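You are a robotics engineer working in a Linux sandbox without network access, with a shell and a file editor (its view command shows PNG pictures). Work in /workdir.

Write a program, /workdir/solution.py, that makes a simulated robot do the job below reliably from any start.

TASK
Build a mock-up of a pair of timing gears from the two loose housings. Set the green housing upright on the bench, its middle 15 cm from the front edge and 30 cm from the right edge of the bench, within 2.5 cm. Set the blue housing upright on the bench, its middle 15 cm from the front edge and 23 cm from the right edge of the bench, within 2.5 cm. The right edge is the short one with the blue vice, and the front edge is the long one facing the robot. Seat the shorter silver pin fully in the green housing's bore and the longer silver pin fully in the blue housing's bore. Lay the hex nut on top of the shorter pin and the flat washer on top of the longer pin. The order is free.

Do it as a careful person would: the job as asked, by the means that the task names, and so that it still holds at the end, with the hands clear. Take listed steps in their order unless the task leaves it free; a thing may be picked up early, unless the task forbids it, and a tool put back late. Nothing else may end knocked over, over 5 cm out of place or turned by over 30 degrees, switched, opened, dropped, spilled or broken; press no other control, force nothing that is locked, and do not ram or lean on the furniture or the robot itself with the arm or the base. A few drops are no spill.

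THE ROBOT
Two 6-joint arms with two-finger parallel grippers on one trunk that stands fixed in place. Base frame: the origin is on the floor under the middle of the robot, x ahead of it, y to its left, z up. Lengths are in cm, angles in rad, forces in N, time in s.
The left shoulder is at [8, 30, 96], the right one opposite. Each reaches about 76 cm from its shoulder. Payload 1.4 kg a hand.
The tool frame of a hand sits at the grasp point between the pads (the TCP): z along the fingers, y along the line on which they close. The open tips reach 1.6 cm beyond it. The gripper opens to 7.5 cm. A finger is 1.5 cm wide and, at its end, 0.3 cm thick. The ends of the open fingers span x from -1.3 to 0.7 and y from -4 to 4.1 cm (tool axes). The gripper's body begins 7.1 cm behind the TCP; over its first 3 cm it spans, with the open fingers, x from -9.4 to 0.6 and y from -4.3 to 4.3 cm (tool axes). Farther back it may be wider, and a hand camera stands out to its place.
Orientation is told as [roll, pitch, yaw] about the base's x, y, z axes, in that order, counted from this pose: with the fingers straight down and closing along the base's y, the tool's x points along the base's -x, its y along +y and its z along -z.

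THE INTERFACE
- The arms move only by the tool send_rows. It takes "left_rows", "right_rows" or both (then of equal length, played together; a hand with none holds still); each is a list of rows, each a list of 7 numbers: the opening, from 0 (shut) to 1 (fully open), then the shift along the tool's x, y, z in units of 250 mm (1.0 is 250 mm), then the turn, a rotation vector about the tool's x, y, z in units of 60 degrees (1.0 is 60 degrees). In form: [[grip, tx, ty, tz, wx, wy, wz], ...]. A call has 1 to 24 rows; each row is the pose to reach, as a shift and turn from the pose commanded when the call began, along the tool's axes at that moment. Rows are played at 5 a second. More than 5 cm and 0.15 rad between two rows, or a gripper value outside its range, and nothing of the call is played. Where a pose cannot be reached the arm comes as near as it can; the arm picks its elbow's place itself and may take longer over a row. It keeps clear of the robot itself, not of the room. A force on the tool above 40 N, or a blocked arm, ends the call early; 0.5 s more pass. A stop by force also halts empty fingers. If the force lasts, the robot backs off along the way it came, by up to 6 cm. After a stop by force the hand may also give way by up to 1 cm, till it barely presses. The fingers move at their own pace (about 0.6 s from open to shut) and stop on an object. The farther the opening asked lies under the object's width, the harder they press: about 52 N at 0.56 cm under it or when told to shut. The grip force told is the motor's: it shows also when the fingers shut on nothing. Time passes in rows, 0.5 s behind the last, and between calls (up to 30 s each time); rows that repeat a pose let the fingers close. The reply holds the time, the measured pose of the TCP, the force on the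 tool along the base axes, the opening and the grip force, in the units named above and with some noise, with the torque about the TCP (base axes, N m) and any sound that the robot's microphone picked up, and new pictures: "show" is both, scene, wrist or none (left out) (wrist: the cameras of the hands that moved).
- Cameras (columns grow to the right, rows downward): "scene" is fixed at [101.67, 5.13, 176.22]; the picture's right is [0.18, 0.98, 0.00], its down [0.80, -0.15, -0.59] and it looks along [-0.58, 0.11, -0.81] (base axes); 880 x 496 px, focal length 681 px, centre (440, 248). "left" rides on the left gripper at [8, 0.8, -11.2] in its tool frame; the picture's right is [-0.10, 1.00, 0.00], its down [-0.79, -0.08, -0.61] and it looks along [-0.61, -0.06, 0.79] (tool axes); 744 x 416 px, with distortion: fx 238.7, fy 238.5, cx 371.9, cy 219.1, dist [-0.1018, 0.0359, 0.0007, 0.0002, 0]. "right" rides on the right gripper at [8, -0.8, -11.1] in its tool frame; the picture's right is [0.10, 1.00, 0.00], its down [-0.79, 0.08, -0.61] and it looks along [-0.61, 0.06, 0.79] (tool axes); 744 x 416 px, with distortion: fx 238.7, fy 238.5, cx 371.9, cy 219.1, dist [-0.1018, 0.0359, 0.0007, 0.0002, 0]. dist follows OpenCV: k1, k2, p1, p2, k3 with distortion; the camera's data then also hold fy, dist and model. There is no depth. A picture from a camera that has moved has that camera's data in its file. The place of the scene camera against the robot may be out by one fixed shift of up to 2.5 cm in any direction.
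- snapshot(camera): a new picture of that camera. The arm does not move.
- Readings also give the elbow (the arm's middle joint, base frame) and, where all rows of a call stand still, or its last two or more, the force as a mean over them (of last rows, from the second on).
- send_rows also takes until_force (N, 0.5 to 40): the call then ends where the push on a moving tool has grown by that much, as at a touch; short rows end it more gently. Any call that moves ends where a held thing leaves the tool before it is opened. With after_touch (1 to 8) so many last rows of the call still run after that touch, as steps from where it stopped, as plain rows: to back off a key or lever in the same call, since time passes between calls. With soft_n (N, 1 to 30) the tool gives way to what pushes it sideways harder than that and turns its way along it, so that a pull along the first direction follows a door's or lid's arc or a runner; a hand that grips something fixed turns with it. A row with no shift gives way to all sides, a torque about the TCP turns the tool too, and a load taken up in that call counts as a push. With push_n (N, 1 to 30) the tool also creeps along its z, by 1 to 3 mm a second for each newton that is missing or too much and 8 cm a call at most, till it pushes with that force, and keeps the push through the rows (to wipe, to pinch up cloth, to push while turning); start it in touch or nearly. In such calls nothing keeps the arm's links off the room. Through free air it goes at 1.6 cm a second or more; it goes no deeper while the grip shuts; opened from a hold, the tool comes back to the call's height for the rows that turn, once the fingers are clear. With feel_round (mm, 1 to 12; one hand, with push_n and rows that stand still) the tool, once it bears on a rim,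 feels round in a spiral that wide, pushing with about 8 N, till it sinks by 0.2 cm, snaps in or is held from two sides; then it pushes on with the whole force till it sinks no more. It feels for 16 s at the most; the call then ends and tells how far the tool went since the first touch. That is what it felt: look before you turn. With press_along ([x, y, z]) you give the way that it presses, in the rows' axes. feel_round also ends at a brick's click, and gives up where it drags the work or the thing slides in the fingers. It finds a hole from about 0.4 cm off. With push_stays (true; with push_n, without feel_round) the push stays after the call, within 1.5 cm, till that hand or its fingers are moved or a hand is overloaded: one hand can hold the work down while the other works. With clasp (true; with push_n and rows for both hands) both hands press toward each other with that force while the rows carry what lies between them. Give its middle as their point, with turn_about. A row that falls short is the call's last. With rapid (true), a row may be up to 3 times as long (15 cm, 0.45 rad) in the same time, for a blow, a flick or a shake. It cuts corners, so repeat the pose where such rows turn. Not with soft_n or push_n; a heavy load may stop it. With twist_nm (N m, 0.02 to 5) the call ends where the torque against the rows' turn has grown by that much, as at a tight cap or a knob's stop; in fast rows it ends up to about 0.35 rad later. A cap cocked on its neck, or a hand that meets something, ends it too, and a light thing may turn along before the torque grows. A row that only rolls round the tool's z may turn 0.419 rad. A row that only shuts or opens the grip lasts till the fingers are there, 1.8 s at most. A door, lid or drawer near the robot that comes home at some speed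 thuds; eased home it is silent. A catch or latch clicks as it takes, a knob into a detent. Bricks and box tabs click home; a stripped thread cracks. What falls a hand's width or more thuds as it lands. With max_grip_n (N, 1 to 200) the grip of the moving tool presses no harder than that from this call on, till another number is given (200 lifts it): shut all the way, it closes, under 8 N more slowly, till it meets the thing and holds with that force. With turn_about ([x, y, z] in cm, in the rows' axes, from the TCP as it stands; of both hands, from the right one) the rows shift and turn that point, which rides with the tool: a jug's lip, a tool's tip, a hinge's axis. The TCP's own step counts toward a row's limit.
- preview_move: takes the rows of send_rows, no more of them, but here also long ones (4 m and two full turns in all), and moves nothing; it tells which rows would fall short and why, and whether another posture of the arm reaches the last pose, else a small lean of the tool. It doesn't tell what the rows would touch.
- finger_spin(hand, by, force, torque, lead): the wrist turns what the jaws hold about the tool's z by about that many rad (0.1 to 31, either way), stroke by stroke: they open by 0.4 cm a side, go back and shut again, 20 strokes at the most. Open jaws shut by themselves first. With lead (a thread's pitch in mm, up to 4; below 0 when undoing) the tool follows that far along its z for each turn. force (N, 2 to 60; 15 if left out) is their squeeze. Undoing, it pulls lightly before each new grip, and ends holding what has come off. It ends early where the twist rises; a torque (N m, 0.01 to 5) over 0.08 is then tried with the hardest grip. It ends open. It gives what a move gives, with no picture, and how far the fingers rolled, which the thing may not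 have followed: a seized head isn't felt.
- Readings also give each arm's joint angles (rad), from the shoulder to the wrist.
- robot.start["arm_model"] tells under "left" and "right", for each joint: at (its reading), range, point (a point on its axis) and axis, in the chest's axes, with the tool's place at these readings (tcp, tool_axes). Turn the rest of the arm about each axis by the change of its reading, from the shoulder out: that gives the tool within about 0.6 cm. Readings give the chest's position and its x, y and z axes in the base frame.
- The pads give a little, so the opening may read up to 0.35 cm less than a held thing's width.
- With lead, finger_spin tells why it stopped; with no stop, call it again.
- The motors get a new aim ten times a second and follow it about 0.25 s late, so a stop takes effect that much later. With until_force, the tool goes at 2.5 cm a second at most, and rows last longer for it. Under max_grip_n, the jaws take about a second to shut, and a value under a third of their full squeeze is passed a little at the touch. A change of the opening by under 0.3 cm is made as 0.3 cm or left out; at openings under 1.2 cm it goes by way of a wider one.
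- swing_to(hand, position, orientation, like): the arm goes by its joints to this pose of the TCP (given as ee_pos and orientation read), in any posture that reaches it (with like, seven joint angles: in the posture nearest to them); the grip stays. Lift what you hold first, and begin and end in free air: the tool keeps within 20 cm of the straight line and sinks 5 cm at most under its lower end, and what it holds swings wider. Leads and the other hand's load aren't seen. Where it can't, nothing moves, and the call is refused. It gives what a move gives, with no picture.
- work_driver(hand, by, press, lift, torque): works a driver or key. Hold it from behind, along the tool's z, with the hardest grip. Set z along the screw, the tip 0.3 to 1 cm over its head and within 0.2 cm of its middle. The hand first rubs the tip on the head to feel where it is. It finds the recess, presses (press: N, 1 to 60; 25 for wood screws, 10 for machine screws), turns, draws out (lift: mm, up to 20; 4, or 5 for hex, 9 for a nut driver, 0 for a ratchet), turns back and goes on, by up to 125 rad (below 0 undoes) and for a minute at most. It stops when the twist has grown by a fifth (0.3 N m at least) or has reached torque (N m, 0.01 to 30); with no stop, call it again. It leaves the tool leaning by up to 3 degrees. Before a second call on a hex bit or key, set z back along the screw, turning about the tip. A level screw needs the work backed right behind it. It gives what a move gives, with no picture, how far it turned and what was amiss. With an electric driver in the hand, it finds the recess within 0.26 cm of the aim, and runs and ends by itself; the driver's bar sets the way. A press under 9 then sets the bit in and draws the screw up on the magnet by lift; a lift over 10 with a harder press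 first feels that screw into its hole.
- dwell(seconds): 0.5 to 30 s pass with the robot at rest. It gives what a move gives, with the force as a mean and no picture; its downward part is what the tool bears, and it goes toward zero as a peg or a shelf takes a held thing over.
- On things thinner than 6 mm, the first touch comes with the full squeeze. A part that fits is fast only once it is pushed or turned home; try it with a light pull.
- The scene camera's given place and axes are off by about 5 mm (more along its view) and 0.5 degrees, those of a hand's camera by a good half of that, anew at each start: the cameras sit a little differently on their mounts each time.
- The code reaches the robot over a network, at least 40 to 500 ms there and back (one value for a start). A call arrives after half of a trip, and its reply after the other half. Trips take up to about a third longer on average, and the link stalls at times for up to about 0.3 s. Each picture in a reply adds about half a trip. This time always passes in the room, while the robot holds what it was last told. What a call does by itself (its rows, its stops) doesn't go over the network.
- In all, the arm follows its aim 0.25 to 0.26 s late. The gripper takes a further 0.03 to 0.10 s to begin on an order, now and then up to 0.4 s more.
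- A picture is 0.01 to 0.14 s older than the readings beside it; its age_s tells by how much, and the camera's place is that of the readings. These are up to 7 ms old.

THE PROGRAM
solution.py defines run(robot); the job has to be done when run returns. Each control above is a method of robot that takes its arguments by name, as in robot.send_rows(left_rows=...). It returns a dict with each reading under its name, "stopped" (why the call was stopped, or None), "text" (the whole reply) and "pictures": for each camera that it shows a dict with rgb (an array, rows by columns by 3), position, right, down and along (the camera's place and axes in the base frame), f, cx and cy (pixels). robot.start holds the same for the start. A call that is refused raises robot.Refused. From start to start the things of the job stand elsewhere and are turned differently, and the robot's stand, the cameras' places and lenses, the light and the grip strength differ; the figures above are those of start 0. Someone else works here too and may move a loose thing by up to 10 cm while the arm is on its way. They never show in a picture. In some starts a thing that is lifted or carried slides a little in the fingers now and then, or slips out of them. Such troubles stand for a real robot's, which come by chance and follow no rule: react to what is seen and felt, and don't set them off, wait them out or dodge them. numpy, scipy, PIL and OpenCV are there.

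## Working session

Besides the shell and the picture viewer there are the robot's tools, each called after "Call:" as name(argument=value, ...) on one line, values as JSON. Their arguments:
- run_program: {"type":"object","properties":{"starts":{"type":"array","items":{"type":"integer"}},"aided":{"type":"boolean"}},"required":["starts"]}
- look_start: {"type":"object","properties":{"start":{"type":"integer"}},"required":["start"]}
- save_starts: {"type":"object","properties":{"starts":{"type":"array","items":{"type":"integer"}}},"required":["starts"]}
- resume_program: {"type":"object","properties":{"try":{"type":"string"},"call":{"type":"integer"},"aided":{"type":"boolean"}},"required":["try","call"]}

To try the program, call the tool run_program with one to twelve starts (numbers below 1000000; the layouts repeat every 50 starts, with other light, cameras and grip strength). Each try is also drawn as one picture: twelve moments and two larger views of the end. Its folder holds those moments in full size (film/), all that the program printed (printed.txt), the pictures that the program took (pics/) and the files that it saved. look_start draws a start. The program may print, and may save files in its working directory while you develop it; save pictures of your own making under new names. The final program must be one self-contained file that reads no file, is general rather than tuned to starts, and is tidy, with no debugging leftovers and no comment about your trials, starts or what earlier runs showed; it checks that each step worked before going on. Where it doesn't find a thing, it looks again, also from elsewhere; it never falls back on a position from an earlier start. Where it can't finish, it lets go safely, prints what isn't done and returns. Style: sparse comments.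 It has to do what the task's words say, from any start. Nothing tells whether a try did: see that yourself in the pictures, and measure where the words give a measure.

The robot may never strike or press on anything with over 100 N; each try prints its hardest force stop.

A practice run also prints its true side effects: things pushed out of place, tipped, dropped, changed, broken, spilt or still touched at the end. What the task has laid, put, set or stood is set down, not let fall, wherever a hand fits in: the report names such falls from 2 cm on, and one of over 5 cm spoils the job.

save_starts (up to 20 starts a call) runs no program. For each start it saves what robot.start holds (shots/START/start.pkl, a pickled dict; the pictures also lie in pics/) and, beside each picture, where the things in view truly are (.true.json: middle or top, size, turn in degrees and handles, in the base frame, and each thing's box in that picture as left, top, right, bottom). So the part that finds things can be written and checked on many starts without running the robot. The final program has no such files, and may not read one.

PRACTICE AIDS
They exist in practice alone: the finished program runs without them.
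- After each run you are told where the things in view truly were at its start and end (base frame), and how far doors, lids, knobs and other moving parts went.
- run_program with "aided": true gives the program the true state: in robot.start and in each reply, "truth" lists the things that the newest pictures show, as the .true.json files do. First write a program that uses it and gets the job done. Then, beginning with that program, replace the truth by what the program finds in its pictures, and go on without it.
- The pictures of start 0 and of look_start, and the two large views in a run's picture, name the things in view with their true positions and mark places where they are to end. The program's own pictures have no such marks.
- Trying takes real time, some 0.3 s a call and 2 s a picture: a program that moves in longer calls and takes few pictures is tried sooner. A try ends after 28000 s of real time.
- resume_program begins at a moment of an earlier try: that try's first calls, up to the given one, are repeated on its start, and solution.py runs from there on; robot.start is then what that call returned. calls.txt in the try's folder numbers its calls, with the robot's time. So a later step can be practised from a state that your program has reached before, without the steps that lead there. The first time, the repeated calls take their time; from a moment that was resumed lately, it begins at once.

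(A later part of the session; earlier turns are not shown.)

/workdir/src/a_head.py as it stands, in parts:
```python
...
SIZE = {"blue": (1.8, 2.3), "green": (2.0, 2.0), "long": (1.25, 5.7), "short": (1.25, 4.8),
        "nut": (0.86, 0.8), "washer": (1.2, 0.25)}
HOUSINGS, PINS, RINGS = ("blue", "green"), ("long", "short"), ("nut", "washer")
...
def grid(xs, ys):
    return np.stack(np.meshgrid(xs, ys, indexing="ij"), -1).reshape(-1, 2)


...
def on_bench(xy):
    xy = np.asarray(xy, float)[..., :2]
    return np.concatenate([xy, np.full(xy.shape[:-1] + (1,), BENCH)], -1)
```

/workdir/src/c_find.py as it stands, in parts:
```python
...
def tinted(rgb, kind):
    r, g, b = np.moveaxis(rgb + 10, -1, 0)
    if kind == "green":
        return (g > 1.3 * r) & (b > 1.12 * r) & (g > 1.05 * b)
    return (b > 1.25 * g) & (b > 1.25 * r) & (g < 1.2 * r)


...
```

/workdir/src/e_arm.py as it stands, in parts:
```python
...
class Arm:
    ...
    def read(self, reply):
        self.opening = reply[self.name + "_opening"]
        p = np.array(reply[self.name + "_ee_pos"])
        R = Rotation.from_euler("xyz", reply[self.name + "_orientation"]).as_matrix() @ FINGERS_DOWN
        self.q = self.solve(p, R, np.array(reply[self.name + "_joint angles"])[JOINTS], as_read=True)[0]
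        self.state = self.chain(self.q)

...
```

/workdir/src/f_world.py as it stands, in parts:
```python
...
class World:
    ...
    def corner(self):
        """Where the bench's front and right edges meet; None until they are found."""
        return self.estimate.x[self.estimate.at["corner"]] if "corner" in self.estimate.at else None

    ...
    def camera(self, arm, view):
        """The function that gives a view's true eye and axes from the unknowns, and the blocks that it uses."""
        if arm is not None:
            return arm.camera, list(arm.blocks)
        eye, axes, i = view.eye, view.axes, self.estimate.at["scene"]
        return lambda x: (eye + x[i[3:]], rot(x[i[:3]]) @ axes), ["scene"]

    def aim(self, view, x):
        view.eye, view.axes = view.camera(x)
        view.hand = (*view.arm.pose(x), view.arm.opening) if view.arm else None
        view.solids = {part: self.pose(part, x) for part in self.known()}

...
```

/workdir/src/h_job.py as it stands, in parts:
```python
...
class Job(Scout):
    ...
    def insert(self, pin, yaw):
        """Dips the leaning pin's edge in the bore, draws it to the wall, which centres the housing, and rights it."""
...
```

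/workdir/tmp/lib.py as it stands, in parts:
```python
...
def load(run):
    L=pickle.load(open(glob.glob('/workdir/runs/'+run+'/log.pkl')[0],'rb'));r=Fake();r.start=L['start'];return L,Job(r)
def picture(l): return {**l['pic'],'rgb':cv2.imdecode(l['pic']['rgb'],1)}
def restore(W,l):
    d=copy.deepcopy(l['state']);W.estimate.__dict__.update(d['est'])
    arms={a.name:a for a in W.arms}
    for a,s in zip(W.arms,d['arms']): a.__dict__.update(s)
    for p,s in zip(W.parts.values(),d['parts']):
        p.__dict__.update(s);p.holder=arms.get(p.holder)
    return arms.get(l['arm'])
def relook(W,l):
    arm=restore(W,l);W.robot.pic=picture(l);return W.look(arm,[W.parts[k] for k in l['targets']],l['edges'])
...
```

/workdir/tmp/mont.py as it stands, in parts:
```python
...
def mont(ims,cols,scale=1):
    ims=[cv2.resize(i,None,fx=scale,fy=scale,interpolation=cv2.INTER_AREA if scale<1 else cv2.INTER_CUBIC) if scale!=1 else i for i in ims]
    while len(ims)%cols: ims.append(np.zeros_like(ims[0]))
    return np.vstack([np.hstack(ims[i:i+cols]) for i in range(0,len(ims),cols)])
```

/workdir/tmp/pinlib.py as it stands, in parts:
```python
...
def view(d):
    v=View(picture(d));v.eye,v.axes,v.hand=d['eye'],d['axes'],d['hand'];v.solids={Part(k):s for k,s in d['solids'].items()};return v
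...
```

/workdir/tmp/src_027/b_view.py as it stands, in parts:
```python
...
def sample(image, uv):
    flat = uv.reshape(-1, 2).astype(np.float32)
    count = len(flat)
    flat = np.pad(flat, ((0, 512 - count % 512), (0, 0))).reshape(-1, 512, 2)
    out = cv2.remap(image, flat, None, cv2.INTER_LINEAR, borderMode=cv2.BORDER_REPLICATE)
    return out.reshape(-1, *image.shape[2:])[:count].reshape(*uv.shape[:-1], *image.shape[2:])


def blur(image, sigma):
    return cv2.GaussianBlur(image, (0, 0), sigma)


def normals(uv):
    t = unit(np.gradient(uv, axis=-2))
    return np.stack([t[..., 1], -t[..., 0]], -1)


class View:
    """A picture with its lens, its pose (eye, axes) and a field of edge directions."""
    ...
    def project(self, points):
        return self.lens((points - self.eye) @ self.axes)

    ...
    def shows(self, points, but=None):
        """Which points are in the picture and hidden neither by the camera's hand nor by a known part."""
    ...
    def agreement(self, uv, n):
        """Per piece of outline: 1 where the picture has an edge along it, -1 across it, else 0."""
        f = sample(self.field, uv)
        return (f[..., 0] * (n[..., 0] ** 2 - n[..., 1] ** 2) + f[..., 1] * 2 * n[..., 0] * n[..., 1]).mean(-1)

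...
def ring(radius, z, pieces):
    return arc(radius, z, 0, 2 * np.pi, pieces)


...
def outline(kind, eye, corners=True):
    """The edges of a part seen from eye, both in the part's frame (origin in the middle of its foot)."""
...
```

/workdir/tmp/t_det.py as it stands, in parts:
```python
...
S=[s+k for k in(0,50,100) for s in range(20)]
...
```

Call:
run_program(starts=[46], aided=true)

```text
start 46: the program ran to its end; ended at 509 s after 330 calls; force stops 0; side effects: none; picture: runs/033_start46/film.png
truly, at the start (base frame, cm): spare bearing housing middle [42.3, 19.1, 83.0], turned -87.0 degrees; right bench top top [46.0, 29.0, 82.0], turned -90.0 degrees; chipped bearing housing middle [40.3, -21.9, 83.1], turned -121.0 degrees; short aluminium pin middle [55.5, 17.7, 84.4], turned 79.0 degrees; bore top [42.3, 19.1, 82.0], turned -67.0 degrees; aluminium pin middle [56.7, -23.6, 84.8], turned -3.0 degrees; bore top [40.3, -21.9, 82.0], turned -133.0 degrees; nut middle [34.9, 8.4, 82.4], turned 144.0 degrees; washer middle [37.7, -5.7, 82.1], turned -126.0 degrees; vice jaw middle [70.0, -28.7, 88.4], slid to 0.0 (shut 0.0, open 8.0); vice screw bar middle [70.0, -37.5, 86.6], turned to 0.0 degrees (shut 0.0, open 200.0); pad of batch cards middle [65.0, 45.0, 82.4], turned -93.0 degrees; spray bottle middle [76.0, -6.0, 95.5], turned -70.0 degrees
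truly, at the end (base frame, cm): spare bearing housing middle [47.4, -1.1, 83.0], turned -109.0 degrees; right bench top top [46.0, 29.0, 82.0], turned -90.0 degrees; chipped bearing housing middle [46.9, -8.0, 83.1], turned -104.0 degrees; short aluminium pin middle [47.4, -1.0, 84.4], turned 47.0 degrees; bore top [47.4, -1.1, 82.0], turned -89.0 degrees; aluminium pin middle [46.9, -8.1, 84.8], turned 28.0 degrees; bore top [46.9, -8.0, 82.0], turned -116.0 degrees; nut middle [47.5, -1.2, 87.2], turned 143.0 degrees; washer middle [46.9, -8.1, 87.8], turned -138.0 degrees; parts scale tare button middle [61.4, 20.5, 83.9], slid to -0.0 (shut 0.0, open 0.2); pad of batch cards middle [65.0, 45.0, 82.4], turned -93.0 degrees
truly, parts that move: vice jaw slides from 0 (shut) to 80 (open) mm: 0 at the start, 0 to 0 on the way, 0 at the end; vice screw bar turns from 0 (shut) to 200 (open) degrees: 0 at the start, 0 to 0 on the way, 0 at the end; parts scale tare button slides from 0 (shut) to 2 (open) mm: -0 at the start, -0 to -0 on the way, -0 at the end; spray bottle trigger turns from 0 (shut) to 20 (open) degrees: -0 at the start, -0 to -0 on the way, -0 at the end
blue 0.1 green 0.4 short 0.1 z2.4 long 0.1 z2.8 nut 0.2 z5.2 washer 0.0 z5.8
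looks 87 cpu 33 ['washer the blue housing has moved', 'washer the blue housing has moved', 'washer the blue housing has moved']
```

```bash
cd /workdir && grep -n "plan washer" runs/033_start46/out.txt | head -2; awk '/plan washer/{f=1} f' runs/033_start46/out.txt | cut -c1-220 | head -50; cat tmp/lib.py tmp/show.py
```

```text
110:168 plan washer None right [10.   36.91 27.86  5.  ] cost 0.48
111:168 plan washer None right [10.   36.91 27.86  5.  ] cost 0.48
168 plan washer None right [10.   36.91 27.86  5.  ] cost 0.48
168 plan washer None right [10.   36.91 27.86  5.  ] cost 0.48
     L49 r gr 0.78/2.9 sh 0.45/0.6 wa 0.42/1.8 jump [-0.03  0.39  0.04]
     L50 r wa 0.57/2.3 jump [-0.24  0.15 -0.1 ]
179 touch [0.28] [ 0.13 -0.15  0.33] | T [-9.2  2.4] z-0.03 tilt 0
     L51 r wa 0.77/1.8 jump [-0.08  0.24 -0.04]
181 at [0.06 0.06 0.18] | T [-9.2  2.4] z-0.03 tilt 0
182 grip 2.28 | T [-9.2  2.4] z-0.03 tilt 0
183 grip 2.22 | T [-9.2  2.4] z-0.03 tilt 0
183 leg 6 1.59 | T [-9.2  2.4] z-0.03 tilt 0
185 leg 5 5.39 | T [-4.4  2.7] z1.78 tilt 3
     L52 r bl 0.51/0.6 gr 0.81/0.4 lo 0.70/1.8 sh 0.46/1.3 nu 0.79/1.2 wa 0.64/0.3 jump [-0.17  0.18 -0.07]
188 TROUBLE washer the blue housing has moved | T [-0.3  0.3] z7.28 tilt 5
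188 leg 10 1.40 | T [-0.3  0.3] z7.28 tilt 5
     L53 r bl 0.57/1.7 gr 0.82/0.9 lo 0.63/0.9 nu 0.61/0.2 wa 0.43/1.1 jump [0.07 0.18 0.09]
     L54 r wa 0.50/0.5 jump [-0. -0.  0.]
195 down [-9.1   0.86 -5.6 ] | T [-9.1  1.1] z0.08 tilt 1
     L55 r gr 0.83/0.7 wa 0.52/1.6 jump [-0.04  0.16  0.04]
198 left [-9.26  0.68 -5.7 ] True | T [-9.1  1.1] z-0.03 tilt 0
     L56 s bl 0.78/0.4 gr 0.83/0.5 lo 0.76/0.5 sh 0.40/1.0 nu 0.69/1.0 wa 0.89/0.6 edges [ 0.  -0.1] [11  4] jump 
201 plan washer None right [10.   34.96 27.72  5.  ] cost 0.48
201 plan washer None right [10.   34.96 27.72  5.  ] cost 0.48
     L57 r gr 0.78/0.8 wa 0.48/0.8 jump [0.   0.13 0.09]
     L58 r wa 0.60/2.1 jump [-0.17  0.15 -0.12]
213 touch [0.2] [0.25 0.05 0.25] | T [-9.1  1.1] z-0.03 tilt 0
     L59 r wa 0.67/0.4 jump [-0.02  0.07 -0.04]
223 touch [0.14] [ 0.04 -0.01  0.19] | T [-9.1  1.1] z-0.03 tilt 0
     L60 r wa 0.79/0.8 jump [-0.03  0.09 -0.03]
225 at [-0.01  0.11  0.09] | T [-9.1  1.1] z-0.03 tilt 0
226 grip 2.30 | T [-9.1  1.2] z-0.03 tilt 0
227 grip 2.22 | T [-9.1  1.2] z-0.03 tilt 0
227 leg 4 1.40 | T [-9.1  1.2] z-0.03 tilt 0
229 leg 7 5.65 | T [-6.4  1. ] z1.47 tilt 1
     L61 r bl 0.47/0.7 gr 0.81/0.1 lo 0.73/2.3 sh 0.39/1.3 nu 0.81/1.2 wa 0.57/1.5 jump [-0.16  0.18 -0.01]
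232 TROUBLE washer the blue housing has moved | T [-0.3  0.5] z7.17 tilt 5
232 leg 10 1.40 | T [-0.3  0.5] z7.17 tilt 5
     L62 r bl 0.52/0.7 gr 0.81/1.2 lo 0.65/0.6 nu 0.65/0.2 wa 0.59/1.0 jump [0.05 0.14 0.07]
     L63 r wa 0.37/0.7 jump [-0.  0. -0.]
242 down [-9.22  0.78 -5.55] | T [-9.1  1. ] z-0.03 tilt 1
     L64 r wa 0.51/1.5 jump [0.03 0.07 0.04]
245 left [-9.3  0.6 -5.7] True | T [-9.1  1. ] z-0.03 tilt 0
     L65 s bl 0.80/0.4 gr 0.83/0.5 lo 0.78/1.0 sh 0.39/0.5 nu 0.68/0.5 wa 0.91/1.1 edges [-0.  -0.1] [11  4] jump 
248 find blue
     L66 r bl 0.51/1.4 gr 0.81/0.4 lo 0.57/0.3 wa 0.55/0.8 edges [-0.25  0.2 ] [4 1] jump [ 0.01 -0.07 -0.  ]
     L67 r bl 0.67/1.1 gr 0.76/0.6 lo 0.79/1.3 sh 0.61/1.7 nu 0.57/0.5 wa 0.84/2.0 edges [-0.05   nan] [4] jump [ 0.06 -0.    0.04]
252 plan washer None right [10.   34.96 27.63  5.  ] cost 0.50
252 plan washer None right [10.   34.96 27.63  5.  ] cost 0.50
     L68 r gr 0.78/0.8 wa 0.42/1.4 jump [0.02 0.21 0.01]
     L69 r wa 0.59/1.1 jump [-0.17  0.15 -0.09]
263 touch [0.18] [0.16 0.08 0.23] | T [-9.1  1. ] z-0.03 tilt 0
import pickle,json,sys,time,glob,copy
exec(''.join(open(f).read() for f in sorted(glob.glob('/workdir/src/[a-z]_*.py'))))
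np.set_printoptions(precision=2,suppress=True,linewidth=220)
TN={'spare bearing housing':'green','chipped bearing housing':'blue','short aluminium pin':'short','aluminium pin':'long','nut':'nut','washer':'washer'}
NOTES=[]
World.say=lambda s,*a:NOTES.append(' '.join(map(str,a)))
World.note=lambda s,p,tag,sc,su:NOTES.append('%s%s %.2f/%.1f'%(p.kind[:2],tag,sc,su))
class Fake:
    def snapshot(s,camera): return dict(pictures={camera:s.pic})
def load(run):
    L=pickle.load(open(glob.glob('/workdir/runs/'+run+'/log.pkl')[0],'rb'));r=Fake();r.start=L['start'];return L,Job(r)
def picture(l): return {**l['pic'],'rgb':cv2.imdecode(l['pic']['rgb'],1)}
def restore(W,l):
    d=copy.deepcopy(l['state']);W.estimate.__dict__.update(d['est'])
    arms={a.name:a for a in W.arms}
    for a,s in zip(W.arms,d['arms']): a.__dict__.update(s)
    for p,s in zip(W.parts.values(),d['parts']):
        p.__dict__.update(s);p.holder=arms.get(p.holder)
    return arms.get(l['arm'])
def relook(W,l):
    arm=restore(W,l);W.robot.pic=picture(l);return W.look(arm,[W.parts[k] for k in l['targets']],l['edges'])
def commands(L,W):
    out=[];cur={a.name:a.chain(a.q)[:2] for a in W.arms};qc={a.name:a.q.copy() for a in W.arms}
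    for i,(name,kw,rep,T) in enumerate(L['calls']):
        for a in W.arms:
            rows=kw.get(a.name+'_rows')
            if not rows: continue
            p0,R0=cur[a.name];Q=[]
            for r in rows:
                p,R=p0+R0@np.array(r[1:4])*25,R0@rot(np.array(r[4:])*np.pi/3)
                qc[a.name]=a.solve(p,R,qc[a.name],as_read=True)[0];Q.append(qc[a.name])
            cur[a.name]=p,R;q0=a.q.copy();a.read(rep)
            if rep['stopped']: cur[a.name]=a.chain(a.q)[:2];qc[a.name]=a.q.copy()
            out.append(dict(i=i+1,arm=a.name,Q=np.array(Q),q0=q0,q=a.q.copy(),rep=rep,kw=kw,T=T))
    return out
# show.py run idx... [crop] : logged looks with the fitted outlines
exec(open('/workdir/tmp/lib.py').read());sys.path.insert(0,'/workdir/tmp');from mont import mont
def draw(W,v,pic,z=1,box=None,dots=True):
    im=np.ascontiguousarray(pic['rgb'][...,::-1]);x0,y0,x1,y1=box or (0,0,im.shape[1],im.shape[0])
    im=cv2.resize(im[y0:y1,x0:x1],None,fx=z,fy=z,interpolation=cv2.INTER_CUBIC)
    for part,(p,R) in v.solids.items() if dots else []:
        P=(p+outline(part.kind,(v.eye-p)@R,part.turn_known)@R.T)[:,1::2].reshape(-1,3);P=P[v.shows(P,part)]
        for u in (v.project(P)-[x0,y0]+.5)*z-.5: cv2.circle(im,tuple(int(round(k)) for k in u),0 if z<2 else 1,(0,255,255) if part in v.seen else (0,0,255),-1)
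    return im
if __name__=='__main__':
    L,W=load(sys.argv[1]);ims=[];opts=[a for a in sys.argv[2:] if not a.isdigit()]
    for i in [int(a) for a in sys.argv[2:] if a.isdigit()]:
        l=L['looks'][i];v=relook(W,l);arm=v.arm;pic=picture(l)
        im=draw(W,v,pic,3,(272,90,472,270),'raw' not in opts) if 'crop' in opts else cv2.resize(draw(W,v,pic,dots='raw' not in opts),(744,416))
        if arm: im=np.ascontiguousarray(im[::-1,::-1])
        cv2.putText(im,str(i),(4,16),0,.6,(0,0,255),2);ims.append(im)
    cv2.imwrite('/workdir/tmp/a.png',mont(ims,min(len(ims),3 if 'crop' in opts else 2)))
```

```bash
cd /workdir && cat > tmp/hs.py <<'E'
exec(open('/workdir/tmp/lib.py').read())
def parts_of(view,kind,p,R,but):
    radius,height=SIZE[kind];spots=p[None]
    place=lambda P:spots[:,None,None]+P@R.T
    col=lambda P:sample(view.rgb,view.project(place(P)))
    def vm(v,P,least):
        seen=view.shows(place(P)[:,:,1],but);return (v*seen).sum(1)/np.maximum(seen.sum(1),least*seen.shape[1]),seen.mean()
    e=outline(kind,(view.eye-p)@R,corners=False);uv=view.project(place(e));ag=view.agreement(uv,normals(uv[0]))
    s,sh=vm(ag,e,.4)
    body=np.vstack([ring(radius-.2,height,6),ring(2.2,.4,4)]);c,ch=vm(tinted(col(body),kind).mean(-1),body,.4)
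    return s[0],sh,c[0],ch,tinted(col(ring(5.,.5,6)),kind).mean(),ag[0],view.shows(place(e)[:,:,1],but)[0]
if __name__=='__main__':
    L,W=load(sys.argv[1])
    for i in map(int,sys.argv[2:]):
        v=relook(W,L['looks'][i])
        for k in HOUSINGS:
            r=parts_of(v,k,*v.solids[W.parts[k]],W.parts[k]);print(i,k,np.array(r[:5]),r[5][r[6]])
E
python3 tmp/hs.py 033_start46 52 61 66 67; python3 tmp/show.py 033_start46 52 61 66 crop
# distribution of housing scores in washer / nut 'watch' looks
for r in runs/02[89]_* runs/03[01]_*; do [ -f $r/out.txt ] && grep -h -o -E "^ +L[0-9]+ [rl] .*" $r/out.txt | grep -o -E "(bl|gr) -?[0-9.]+/[0-9.]+" ; done | awk '{split($2,a,"/"); b=int(a[1]*20)/20; h[$1" "b]++} END{for(k in h) print k,h[k]}' | sort -k1,1 -k2,2n | tr '\n' ';'
```

```text
52 blue [0.77 0.58 0.04 0.7  0.  ] [0.85 0.83 0.97 0.94 0.93 0.95 0.9  0.76 0.73 0.23 0.41]
52 green [0.69 0.58 0.96 0.7  0.  ] [0.88 0.88 0.93 0.95 0.86 0.85 0.44 0.94 0.27 0.15 0.45]
61 blue [0.76 0.58 0.11 0.7  0.  ] [ 0.91  0.84  0.96  0.97  0.95  0.9   0.66  0.8   0.53 -0.04  0.85]
61 green [0.72 0.58 0.96 0.7  0.  ] [0.83 0.85 0.97 0.92 0.91 0.69 0.45 0.93 0.35 0.31 0.65]
66 blue [0.79 0.58 0.07 0.7  0.  ] [0.81 0.9  0.97 0.98 0.93 0.94 0.86 0.74 0.65 0.07 0.83]
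66 green [0.52 0.37 1.   0.6  0.  ] [ 0.89  0.85  0.69  0.33  0.93  0.42 -0.14]
67 blue [0.71 0.58 0.5  0.8  0.  ] [0.61 0.57 0.92 0.98 0.94 0.89 0.75 0.87 0.3  0.2  0.77]
67 green [0.64 0.42 0.81 0.4  0.  ] [0.08 0.58 0.91 0.95 0.9  0.14 0.9  0.68]
bl -0.1 2;bl -0.05 2;bl 0 1;bl 0.1 1;bl 0.15 1;bl 0.2 1;bl 0.25 3;bl 0.3 1;bl 0.35 3;bl 0.4 5;bl 0.45 11;bl 0.5 11;bl 0.55 18;bl 0.6 43;bl 0.65 125;bl 0.7 230;bl 0.75 323;bl 0.8 315;bl 0.85 403;bl 0.9 164;bl 0.95 2;gr -0.05 2;gr 0.3 2;gr 0.35 1;gr 0.4 2;gr 0.45 1;gr 0.5 1;gr 0.55 3;gr 0.6 9;gr 0.65 24;gr 0.7 153;gr 0.75 244;gr 0.8 327;gr 0.85 279;gr 0.9 377;gr 0.95 30;
```

View /workdir/tmp/a.png

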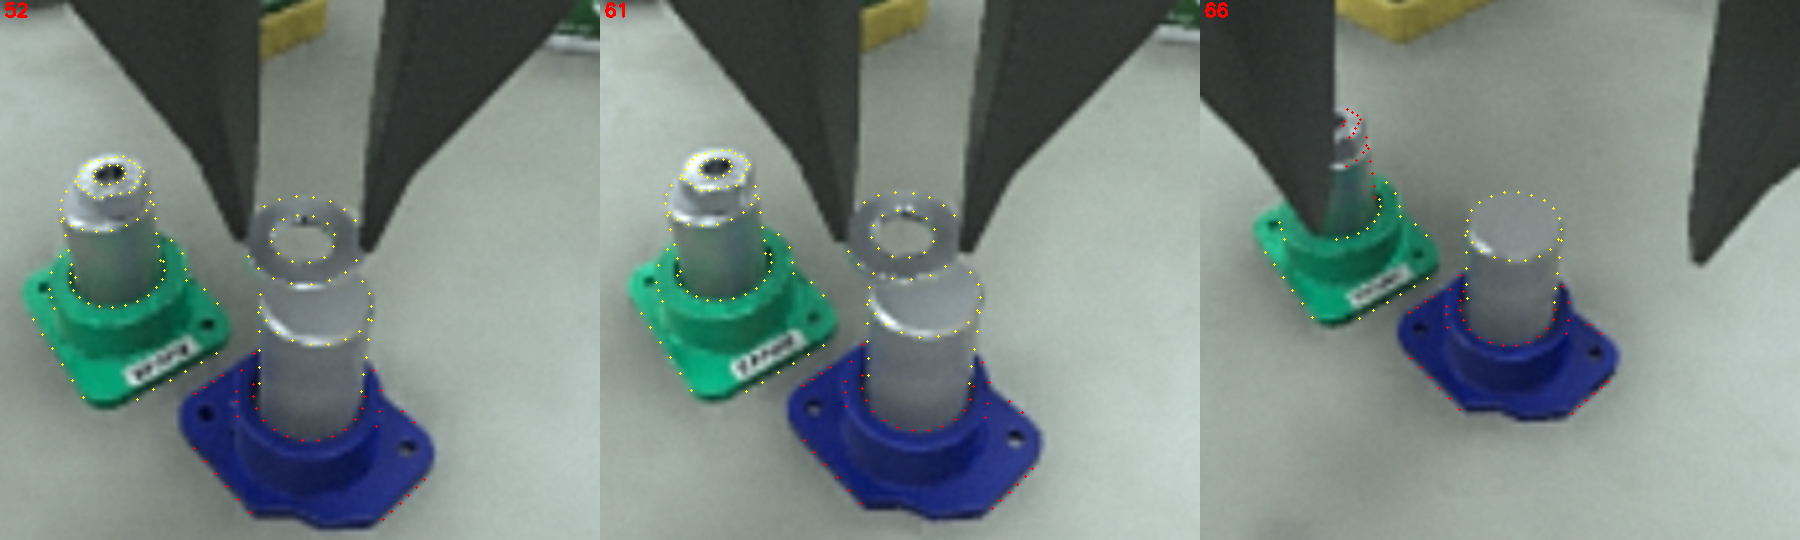

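```bash
cd /workdir && cat > tmp/cols.py <<'E'
exec(open('/workdir/tmp/lib.py').read())
import os
rows=[]
runs=[os.path.basename(os.path.dirname(f)) for f in sorted(glob.glob('/workdir/runs/0[23]*/log.pkl')) if os.path.basename(os.path.dirname(f))[:3]>='024']
print(len(runs))
for run in runs:
    try: L,W=load(run)
    except Exception as e: print(run,e);continue
    for i,l in list(enumerate(L['looks']))[8::3]:
        try:
            arm=restore(W,l);pic=picture(l);v=View(pic);v.arm=arm;v.camera,v.blocks=W.camera(arm,v);W.aim(v,W.estimate.x)
        except Exception as e: print(run,i,repr(e));break
        if W.corner() is None: continue
        c=W.corner();B=on_bench(c+grid(np.arange(2,20,1.),np.arange(2,70,1.)));B=B[v.shows(B)]
        if len(B)<30: continue
        bench=np.median(sample(v.rgb,v.project(B)),0)
        f=v.rgb[::4,::4].reshape(-1,3);ok=(f.max(1)<245)&(f.min(1)>60);ch=np.log(f[ok]+10);ch-=ch.mean(1,keepdims=True);grey=np.exp(np.median(ch,0))
        for k in HOUSINGS:
            part=W.parts[k]
            if not part.sure or part.holder: continue
            p,R=v.solids[part];P=p+np.vstack([ring(SIZE[k][0]-.2,SIZE[k][1],6),ring(2.2,.4,4)]).reshape(-1,3)@R.T;P=P[v.shows(P,part)]
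            if len(P)<20: continue
            col=sample(v.rgb,v.project(P));rows.append((run,i,l['arm'] or 'scene',k,bench,grey,col))
pickle.dump(rows,open('/workdir/tmp/cols.pkl','wb'));print(len(rows))
E
time python3 tmp/cols.py 2>&1 | tail -5
```

```text
91
2738
real	1m31.478s
user	1m26.556s
sys	0m4.212s
```

```bash
cd /workdir && cat > tmp/cols2.py <<'E'
exec(open('/workdir/tmp/lib.py').read())
rows=pickle.load(open('/workdir/tmp/cols.pkl','rb'))
q=[0,.5,2,10,50,90,98,99.5,100]
for cam in('scene','hand'):
  for k in HOUSINGS:
    R=[r for r in rows if r[3]==k and (r[2]=='scene')==(cam=='scene')]
    print(cam,k,len(R))
    for nm,wb in(('raw',lambda r:1),('grey',lambda r:r[5]),('bench',lambda r:r[4]/r[4].mean())):
        M=np.array([np.median((r[6]/wb(r)+10)[:,[1,2,2]]/(r[6]/wb(r)+10)[:,[0,0,1]],0) for r in R]);T=np.array([tinted(r[6]/wb(r),k).mean() for r in R])
        print('  ',nm,'g/r',np.percentile(M[:,0],q),'b/r',np.percentile(M[:,1],q[:5]),'b/g',np.percentile(M[:,2],q),'\n        tint',np.percentile(T,q))
G=np.array([r[5] for r in rows]);B=np.array([r[4]/r[4].mean() for r in rows])
print(np.percentile(G,[0,2,50,98,100],axis=0));print(np.percentile(B,[0,2,50,98,100],axis=0))
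for r in rows:
    if r[0]=='033_start46' and r[3]=='blue': print(r[1],r[2],r[4],r[5],np.median(r[6],0),tinted(r[6],'blue').mean().round(2),tinted(r[6]/r[5],'blue').mean().round(2))
E
python3 tmp/cols2.py
```

```text
scene blue 348
   raw g/r [0.95 0.97 0.98 1.02 1.08 1.16 1.2  1.22 1.25] b/r [1.09 1.18 1.23 1.38 1.89] b/g [1.15 1.19 1.2  1.33 1.77 2.08 2.24 2.32 2.38] 
        tint [0.12 0.16 0.3  0.62 0.95 1.   1.   1.   1.  ]
   grey g/r [1.04 1.04 1.04 1.05 1.1  1.16 1.19 1.2  1.22] b/r [1.35 1.36 1.4  1.56 2.13] b/g [1.3  1.3  1.34 1.47 1.94 2.25 2.4  2.43 2.46] 
        tint [0.38 0.51 0.57 0.77 0.97 1.   1.   1.   1.  ]
   bench g/r [1.03 1.03 1.03 1.05 1.09 1.16 1.19 1.2  1.22] b/r [1.32 1.33 1.37 1.52 2.08] b/g [1.28 1.29 1.33 1.45 1.9  2.27 2.41 2.46 2.48] 
        tint [0.38 0.47 0.52 0.76 0.97 1.   1.   1.   1.  ]
scene green 350
   raw g/r [1.43 1.45 1.47 1.78 2.92 3.69 4.46 4.59 4.65] b/r [1.18 1.23 1.26 1.47 2.16] b/g [0.7  0.7  0.71 0.72 0.76 0.83 0.87 0.89 0.9 ] 
        tint [0.77 0.86 0.9  0.94 0.95 1.   1.   1.   1.  ]
   grey g/r [1.47 1.47 1.49 1.8  2.95 3.7  4.44 4.67 4.73] b/r [1.38 1.4  1.42 1.64 2.45] b/g [0.78 0.78 0.79 0.81 0.83 0.9  0.95 0.97 0.99] 
        tint [0.3  0.32 0.57 0.93 0.97 1.   1.   1.   1.  ]
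   bench g/r [1.46 1.46 1.48 1.79 2.94 3.7  4.43 4.7  4.75] b/r [1.36 1.36 1.39 1.59 2.39] b/g [0.79 0.8  0.8  0.81 0.82 0.89 0.93 0.95 0.96] 
        tint [0.42 0.58 0.83 0.94 0.97 1.   1.   1.   1.  ]
hand blue 1011
   raw g/r [0.92 0.96 0.99 1.03 1.08 1.15 1.19 1.23 1.3 ] b/r [0.86 0.89 1.27 1.53 1.94] b/g [0.89 0.93 1.26 1.48 1.8  2.08 2.22 2.31 2.38] 
        tint [0.   0.17 0.36 0.54 0.78 0.92 0.97 1.   1.  ]
   grey g/r [0.98 1.   1.03 1.06 1.1  1.15 1.19 1.21 1.24] b/r [0.97 0.99 1.42 1.69 2.12] b/g [0.98 0.99 1.36 1.6  1.93 2.23 2.37 2.48 2.55] 
        tint [0.   0.23 0.45 0.62 0.8  0.93 0.97 1.   1.  ]
   bench g/r [0.98 1.   1.03 1.05 1.1  1.15 1.18 1.21 1.23] b/r [0.97 1.   1.41 1.69 2.13] b/g [0.98 1.   1.36 1.6  1.93 2.24 2.37 2.48 2.56] 
        tint [0.   0.25 0.45 0.62 0.8  0.93 0.97 1.   1.  ]
hand green 1029
   raw g/r [0.99 1.38 1.52 1.76 2.48 3.5  4.22 5.07 6.42] b/r [0.9  1.18 1.26 1.41 1.87] b/g [0.69 0.7  0.71 0.72 0.76 0.81 0.85 0.88 0.92] 
        tint [0.   0.53 0.65 0.76 0.95 1.   1.   1.   1.  ]
   grey g/r [1.   1.42 1.54 1.79 2.51 3.5  4.23 5.11 6.48] b/r [1.01 1.32 1.41 1.56 2.05] b/g [0.77 0.78 0.78 0.79 0.82 0.87 0.92 0.93 1.  ] 
        tint [0.   0.53 0.62 0.78 0.95 1.   1.   1.   1.  ]
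   bench g/r [1.   1.42 1.54 1.79 2.51 3.51 4.21 5.11 6.49] b/r [1.02 1.34 1.41 1.56 2.05] b/g [0.77 0.78 0.78 0.79 0.82 0.87 0.92 0.94 1.01] 
        tint [0.   0.53 0.62 0.76 0.95 1.   1.   1.   1.  ]
[[0.97 1.   0.87]
 [0.99 1.01 0.89]
 [1.04 1.02 0.94]
 [1.1  1.04 0.98]
 [1.15 1.04 1.  ]]
[[0.96 0.99 0.86]
 [0.99 1.01 0.89]
 [1.04 1.02 0.94]
 [1.1  1.04 0.99]
 [1.14 1.06 1.01]]
8 scene [164.37 164.18 152.99] [1.03 1.02 0.95] [ 59.84  64.21 111.55] 0.98 1.0
14 scene [164.4  164.12 153.07] [1.03 1.02 0.95] [ 58.93  64.39 110.64] 0.98 1.0
17 right [165.24 177.88 171.96] [0.97 1.04 1.  ] [ 35.51  46.38 109.24] 0.5 0.78
23 left [153.37 152.18 138.49] [1.03 1.03 0.94] [50.12 53.02 98.9 ] 0.7 0.75
26 scene [163.97 163.47 152.27] [1.03 1.02 0.95] [ 83.99  89.77 139.21] 1.0 1.0
29 right [189.79 204.13 197.94] [0.97 1.04 1.  ] [ 55.38  65.22 120.37] 0.85 0.9
32 right [199.6  214.36 208.76] [0.97 1.04 1.  ] [42.33 52.65 98.33] 0.64 0.88
38 left [150.85 149.54 134.97] [1.03 1.03 0.94] [28.65 34.16 76.47] 0.68 0.68
41 left [158.88 157.34 141.84] [1.04 1.03 0.94] [32.11 38.79 85.46] 0.71 0.71
47 left [141.04 140.1  126.79] [1.04 1.03 0.94] [27.06 32.87 80.38] 0.79 0.79
56 scene [163.87 163.57 152.27] [1.03 1.02 0.95] [ 72.33  76.95 108.83] 0.97 1.0
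80 right [191.26 204.98 197.89] [0.97 1.03 1.  ] [ 32.52  44.97 110.29] 0.14 0.43
83 scene [164.01 163.54 152.44] [1.03 1.02 0.95] [ 72.31  77.64 108.81] 0.93 0.97
86 right [174.54 187.21 181.15] [0.97 1.04 1.  ] [ 33.69  43.76 112.97] 0.36 0.61
```

```bash
cd /workdir && cat > tmp/cols3.py <<'E'
exec(open('/workdir/tmp/lib.py').read())
from PIL import Image
sys.path.insert(0,'/workdir/tmp');from mont import mont
def grey(rgb):
    f=rgb[::4,::4].reshape(-1,3);ch=np.log(f[(f.max(1)<245)&(f.min(1)>60)]+10);return np.exp(np.median(ch-ch.mean(1,keepdims=True),0))
H=np.zeros(40)
for f in sorted(glob.glob('/workdir/runs/0[23]*/pics/000_scene.png'))[::3]:
    im=blur(np.array(Image.open(f).convert('RGB')).astype(np.float32),.6);c=im/grey(im)+10;r,g,b=np.moveaxis(c,-1,0);m=(b>1.25*g)&(b>1.25*r)
    n,lab,st,_=cv2.connectedComponentsWithStats(m.astype(np.uint8));big=lab==1+np.argmax(st[1:,4]);H+=np.histogram((g/r)[big],np.arange(1,3.01,.05))[0]
print('vice g/r cum',dict(zip(np.arange(1.05,3.01,.05).round(2).tolist()[:14],(np.cumsum(H)/H.sum()).round(3).tolist())))
rows=pickle.load(open('/workdir/tmp/cols.pkl','rb'));q=[0,.5,2,10,50]
def t(c,k,A):
    r,g,b=np.moveaxis(c+10,-1,0)
    return (g>A[0]*r)&(b>A[1]*r)&(g>A[2]*b) if k=='green' else (b>A[0]*g)&(b>A[1]*r)&(g<A[2]*r)
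for k,As in(('blue',[(1.25,1.25,1.2),(1.25,1.25,1.25),(1.25,1.25,1.3),(1.25,1.3,1.35),(1.2,1.3,1.3),(1.25,1.3,9)]),('green',[(1.3,1.12,1.05),(1.3,1.2,1.0),(1.3,1.2,.95),(1.25,1.2,.95)])):
  for A in As:
    print(k,A,*[np.percentile([t(r[6]/r[5],k,A).mean() for r in rows if r[3]==k and (r[2]=='scene')==s],q) for s in(True,False)])
ims=[]
for f in ['032_start46/pics/000_scene','032_start46/pics/255_right','032_start41/pics/000_scene','032_start38/pics/000_scene']:
    a=np.array(Image.open(f'/workdir/runs/{f}.png').convert('RGB'));im=blur(a.astype(np.float32),.6);c=im/grey(im);o=a.copy()
    o[t(c,'blue',(1.25,1.25,1.3))]=(255,0,0);o[t(c,'green',(1.3,1.2,.95))]=(255,255,0);ims.append(cv2.resize(o[...,::-1],(744,416)))
cv2.imwrite('/workdir/tmp/a.png',mont(ims,2))
E
python3 tmp/cols3.py
```

```text
vice g/r cum {1.05: 0.001, 1.1: 0.007, 1.15: 0.039, 1.2: 0.138, 1.25: 0.337, 1.3: 0.511, 1.35: 0.682, 1.4: 0.819, 1.45: 0.91, 1.5: 0.969, 1.55: 0.996, 1.6: 0.999, 1.65: 1.0, 1.7: 1.0}
blue (1.25, 1.25, 1.2) [0.38 0.51 0.57 0.77 0.97] [0.   0.23 0.45 0.62 0.8 ]
blue (1.25, 1.25, 1.25) [0.76 0.77 0.83 0.9  1.  ] [0.   0.25 0.52 0.7  0.88]
blue (1.25, 1.25, 1.3) [0.76 0.82 0.83 0.97 1.  ] [0.   0.25 0.54 0.72 0.9 ]
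blue (1.25, 1.3, 1.35) [0.76 0.81 0.87 0.97 1.  ] [0.   0.25 0.54 0.75 0.93]
blue (1.2, 1.3, 1.3) [0.76 0.8  0.83 0.95 1.  ] [0.   0.25 0.53 0.72 0.9 ]
blue (1.25, 1.3, 9) [0.76 0.81 0.87 0.97 1.  ] [0.   0.25 0.58 0.77 0.97]
green (1.3, 1.12, 1.05) [0.3  0.32 0.57 0.93 0.97] [0.   0.53 0.62 0.78 0.95]
green (1.3, 1.2, 1.0) [0.75 0.85 0.93 0.94 0.97] [0.   0.54 0.68 0.79 0.95]
green (1.3, 1.2, 0.95) [0.87 0.92 0.93 0.95 0.97] [0.   0.54 0.68 0.79 0.95]
green (1.25, 1.2, 0.95) [0.93 0.93 0.94 0.95 1.  ] [0.   0.56 0.68 0.82 0.95]
```

View /workdir/tmp/a.png

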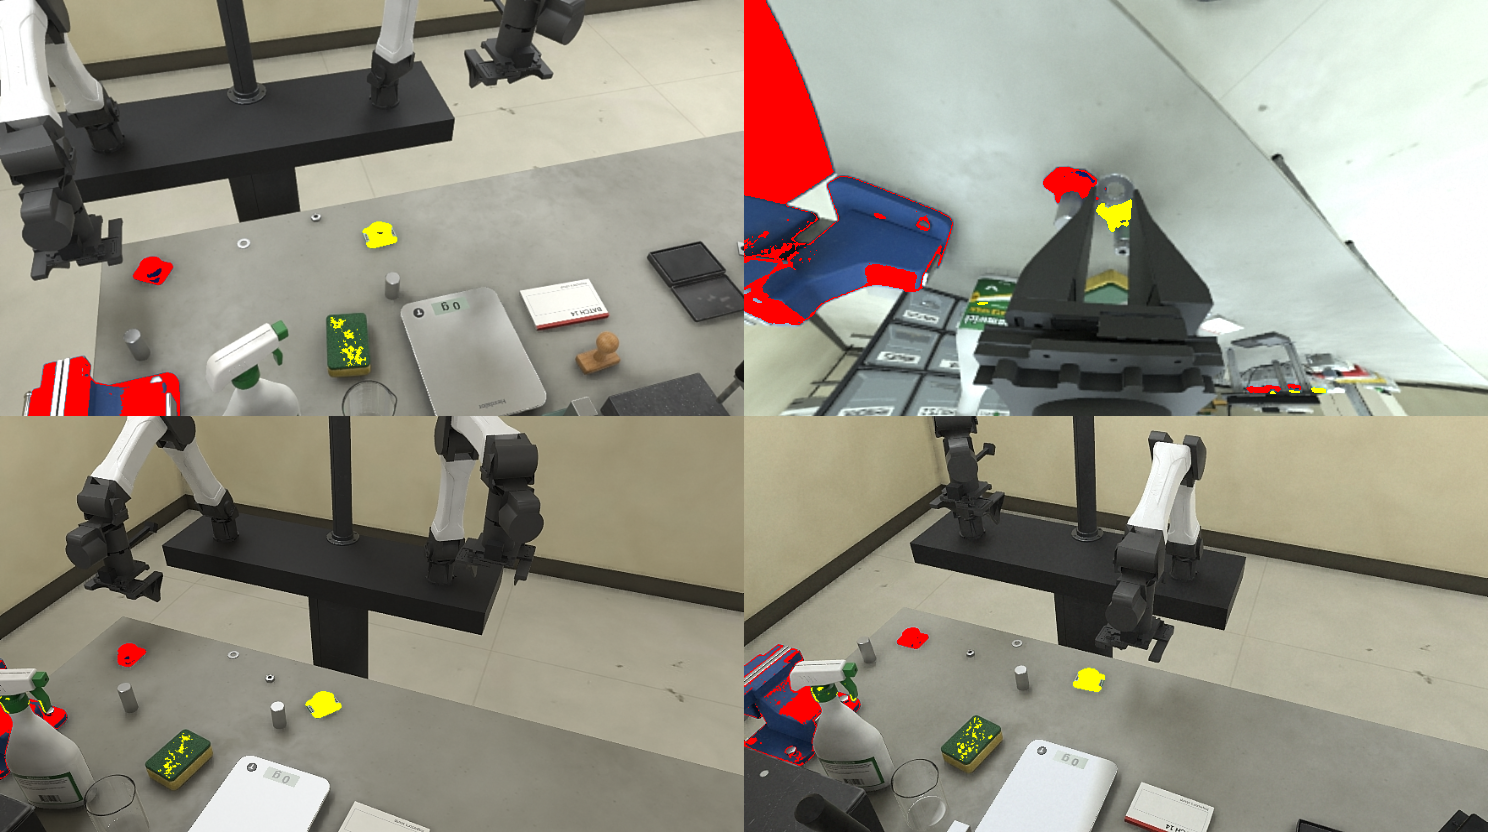

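```bash
cd /workdir && cat > tmp/cols4.py <<'E'
exec(open('/workdir/tmp/lib.py').read())
from PIL import Image
def grey(rgb):
    f=rgb[::4,::4].reshape(-1,3);ch=np.log(f[(f.max(1)<245)&(f.min(1)>60)]+10);return np.exp(np.median(ch-ch.mean(1,keepdims=True),0))
q=[1,5,25,50,75,95,99];V=[];S=[]
for f in sorted(glob.glob('/workdir/runs/0[23]*/pics/000_scene.png'))[::3]:
    im=blur(np.array(Image.open(f).convert('RGB')).astype(np.float32),.6);c=im/grey(im)+10;r,g,b=np.moveaxis(c,-1,0);m=(b>1.25*g)&(b>1.25*r)
    n,lab,st,_=cv2.connectedComponentsWithStats(m.astype(np.uint8));big=lab==1+np.argmax(st[1:,4]);V.append(((g-r)/(b-r+1e-6))[big][::5])
    m=(g>1.3*r)&(g>b);n,lab,st,_=cv2.connectedComponentsWithStats(m.astype(np.uint8));big=lab==1+np.argmax(st[1:,4]);S.append(((b-r)/(g-r+1e-6))[big][::5])
print('vice',np.percentile(np.concatenate(V),q),'sponge',np.percentile(np.concatenate(S),q))
rows=pickle.load(open('/workdir/tmp/cols.pkl','rb'))
for s in(True,False):
  for k in HOUSINGS:
    r,g,b=np.concatenate([x[6]/x[5]+10 for x in rows if x[3]==k and (x[2]=='scene')==s]).T
    print(s,k,np.percentile(((g-r)/(b-r+1e-6))[(b>1.25*g)&(b>1.25*r)] if k=='blue' else ((b-r)/(g-r+1e-6))[g>1.3*r],q))
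def t(c,k,A):
    r,g,b=np.moveaxis(c+10,-1,0)
    return (g>A[0]*r)&(b-r>A[1]*(g-r))&(b-r<A[2]*(g-r)) if k=='green' else (b>A[0]*g)&(b>A[0]*r)&(g-r<A[1]*(b-r))
for k,As in(('blue',[(1.25,.17),(1.25,.2),(1.25,.22),(1.25,.25)]),('green',[(1.3,.45,1.1),(1.3,.5,1.1),(1.3,.55,1.2),(1.25,.55,1.2)])):
  for A in As:
    print(k,A,*[np.percentile([t(r[6]/r[5],k,A).mean() for r in rows if r[3]==k and (r[2]=='scene')==s],[0,.5,2,10,50]) for s in(True,False)])
E
python3 tmp/cols4.py
```

```text
vice [0.23 0.26 0.28 0.3  0.31 0.33 0.35] sponge [-0.12  0.18  0.28  0.31  0.34  0.38  0.41]
True blue [0.03 0.06 0.08 0.09 0.1  0.12 0.14]
True green [0.65 0.68 0.72 0.74 0.76 0.82 0.88]
False blue [0.01 0.05 0.08 0.09 0.11 0.13 0.17]
False green [0.6  0.64 0.68 0.71 0.73 0.77 0.85]
blue (1.25, 0.17) [0.72 0.76 0.83 0.97 1.  ] [0.   0.25 0.55 0.78 0.97]
blue (1.25, 0.2) [0.76 0.8  0.83 0.97 1.  ] [0.   0.25 0.59 0.78 0.97]
blue (1.25, 0.22) [0.76 0.83 0.83 0.99 1.  ] [0.   0.25 0.59 0.78 0.97]
blue (1.25, 0.25) [0.76 0.83 0.87 1.   1.  ] [0.   0.25 0.59 0.78 0.97]
green (1.3, 0.45, 1.1) [0.87 0.92 0.93 0.95 0.97] [0.   0.54 0.68 0.79 0.95]
green (1.3, 0.5, 1.1) [0.87 0.92 0.93 0.95 0.97] [0.   0.54 0.68 0.79 0.95]
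green (1.3, 0.55, 1.2) [0.87 0.92 0.93 0.95 0.97] [0.   0.54 0.68 0.79 0.95]
green (1.25, 0.55, 1.2) [0.93 0.93 0.94 0.97 1.  ] [0.   0.56 0.7  0.83 0.97]
```

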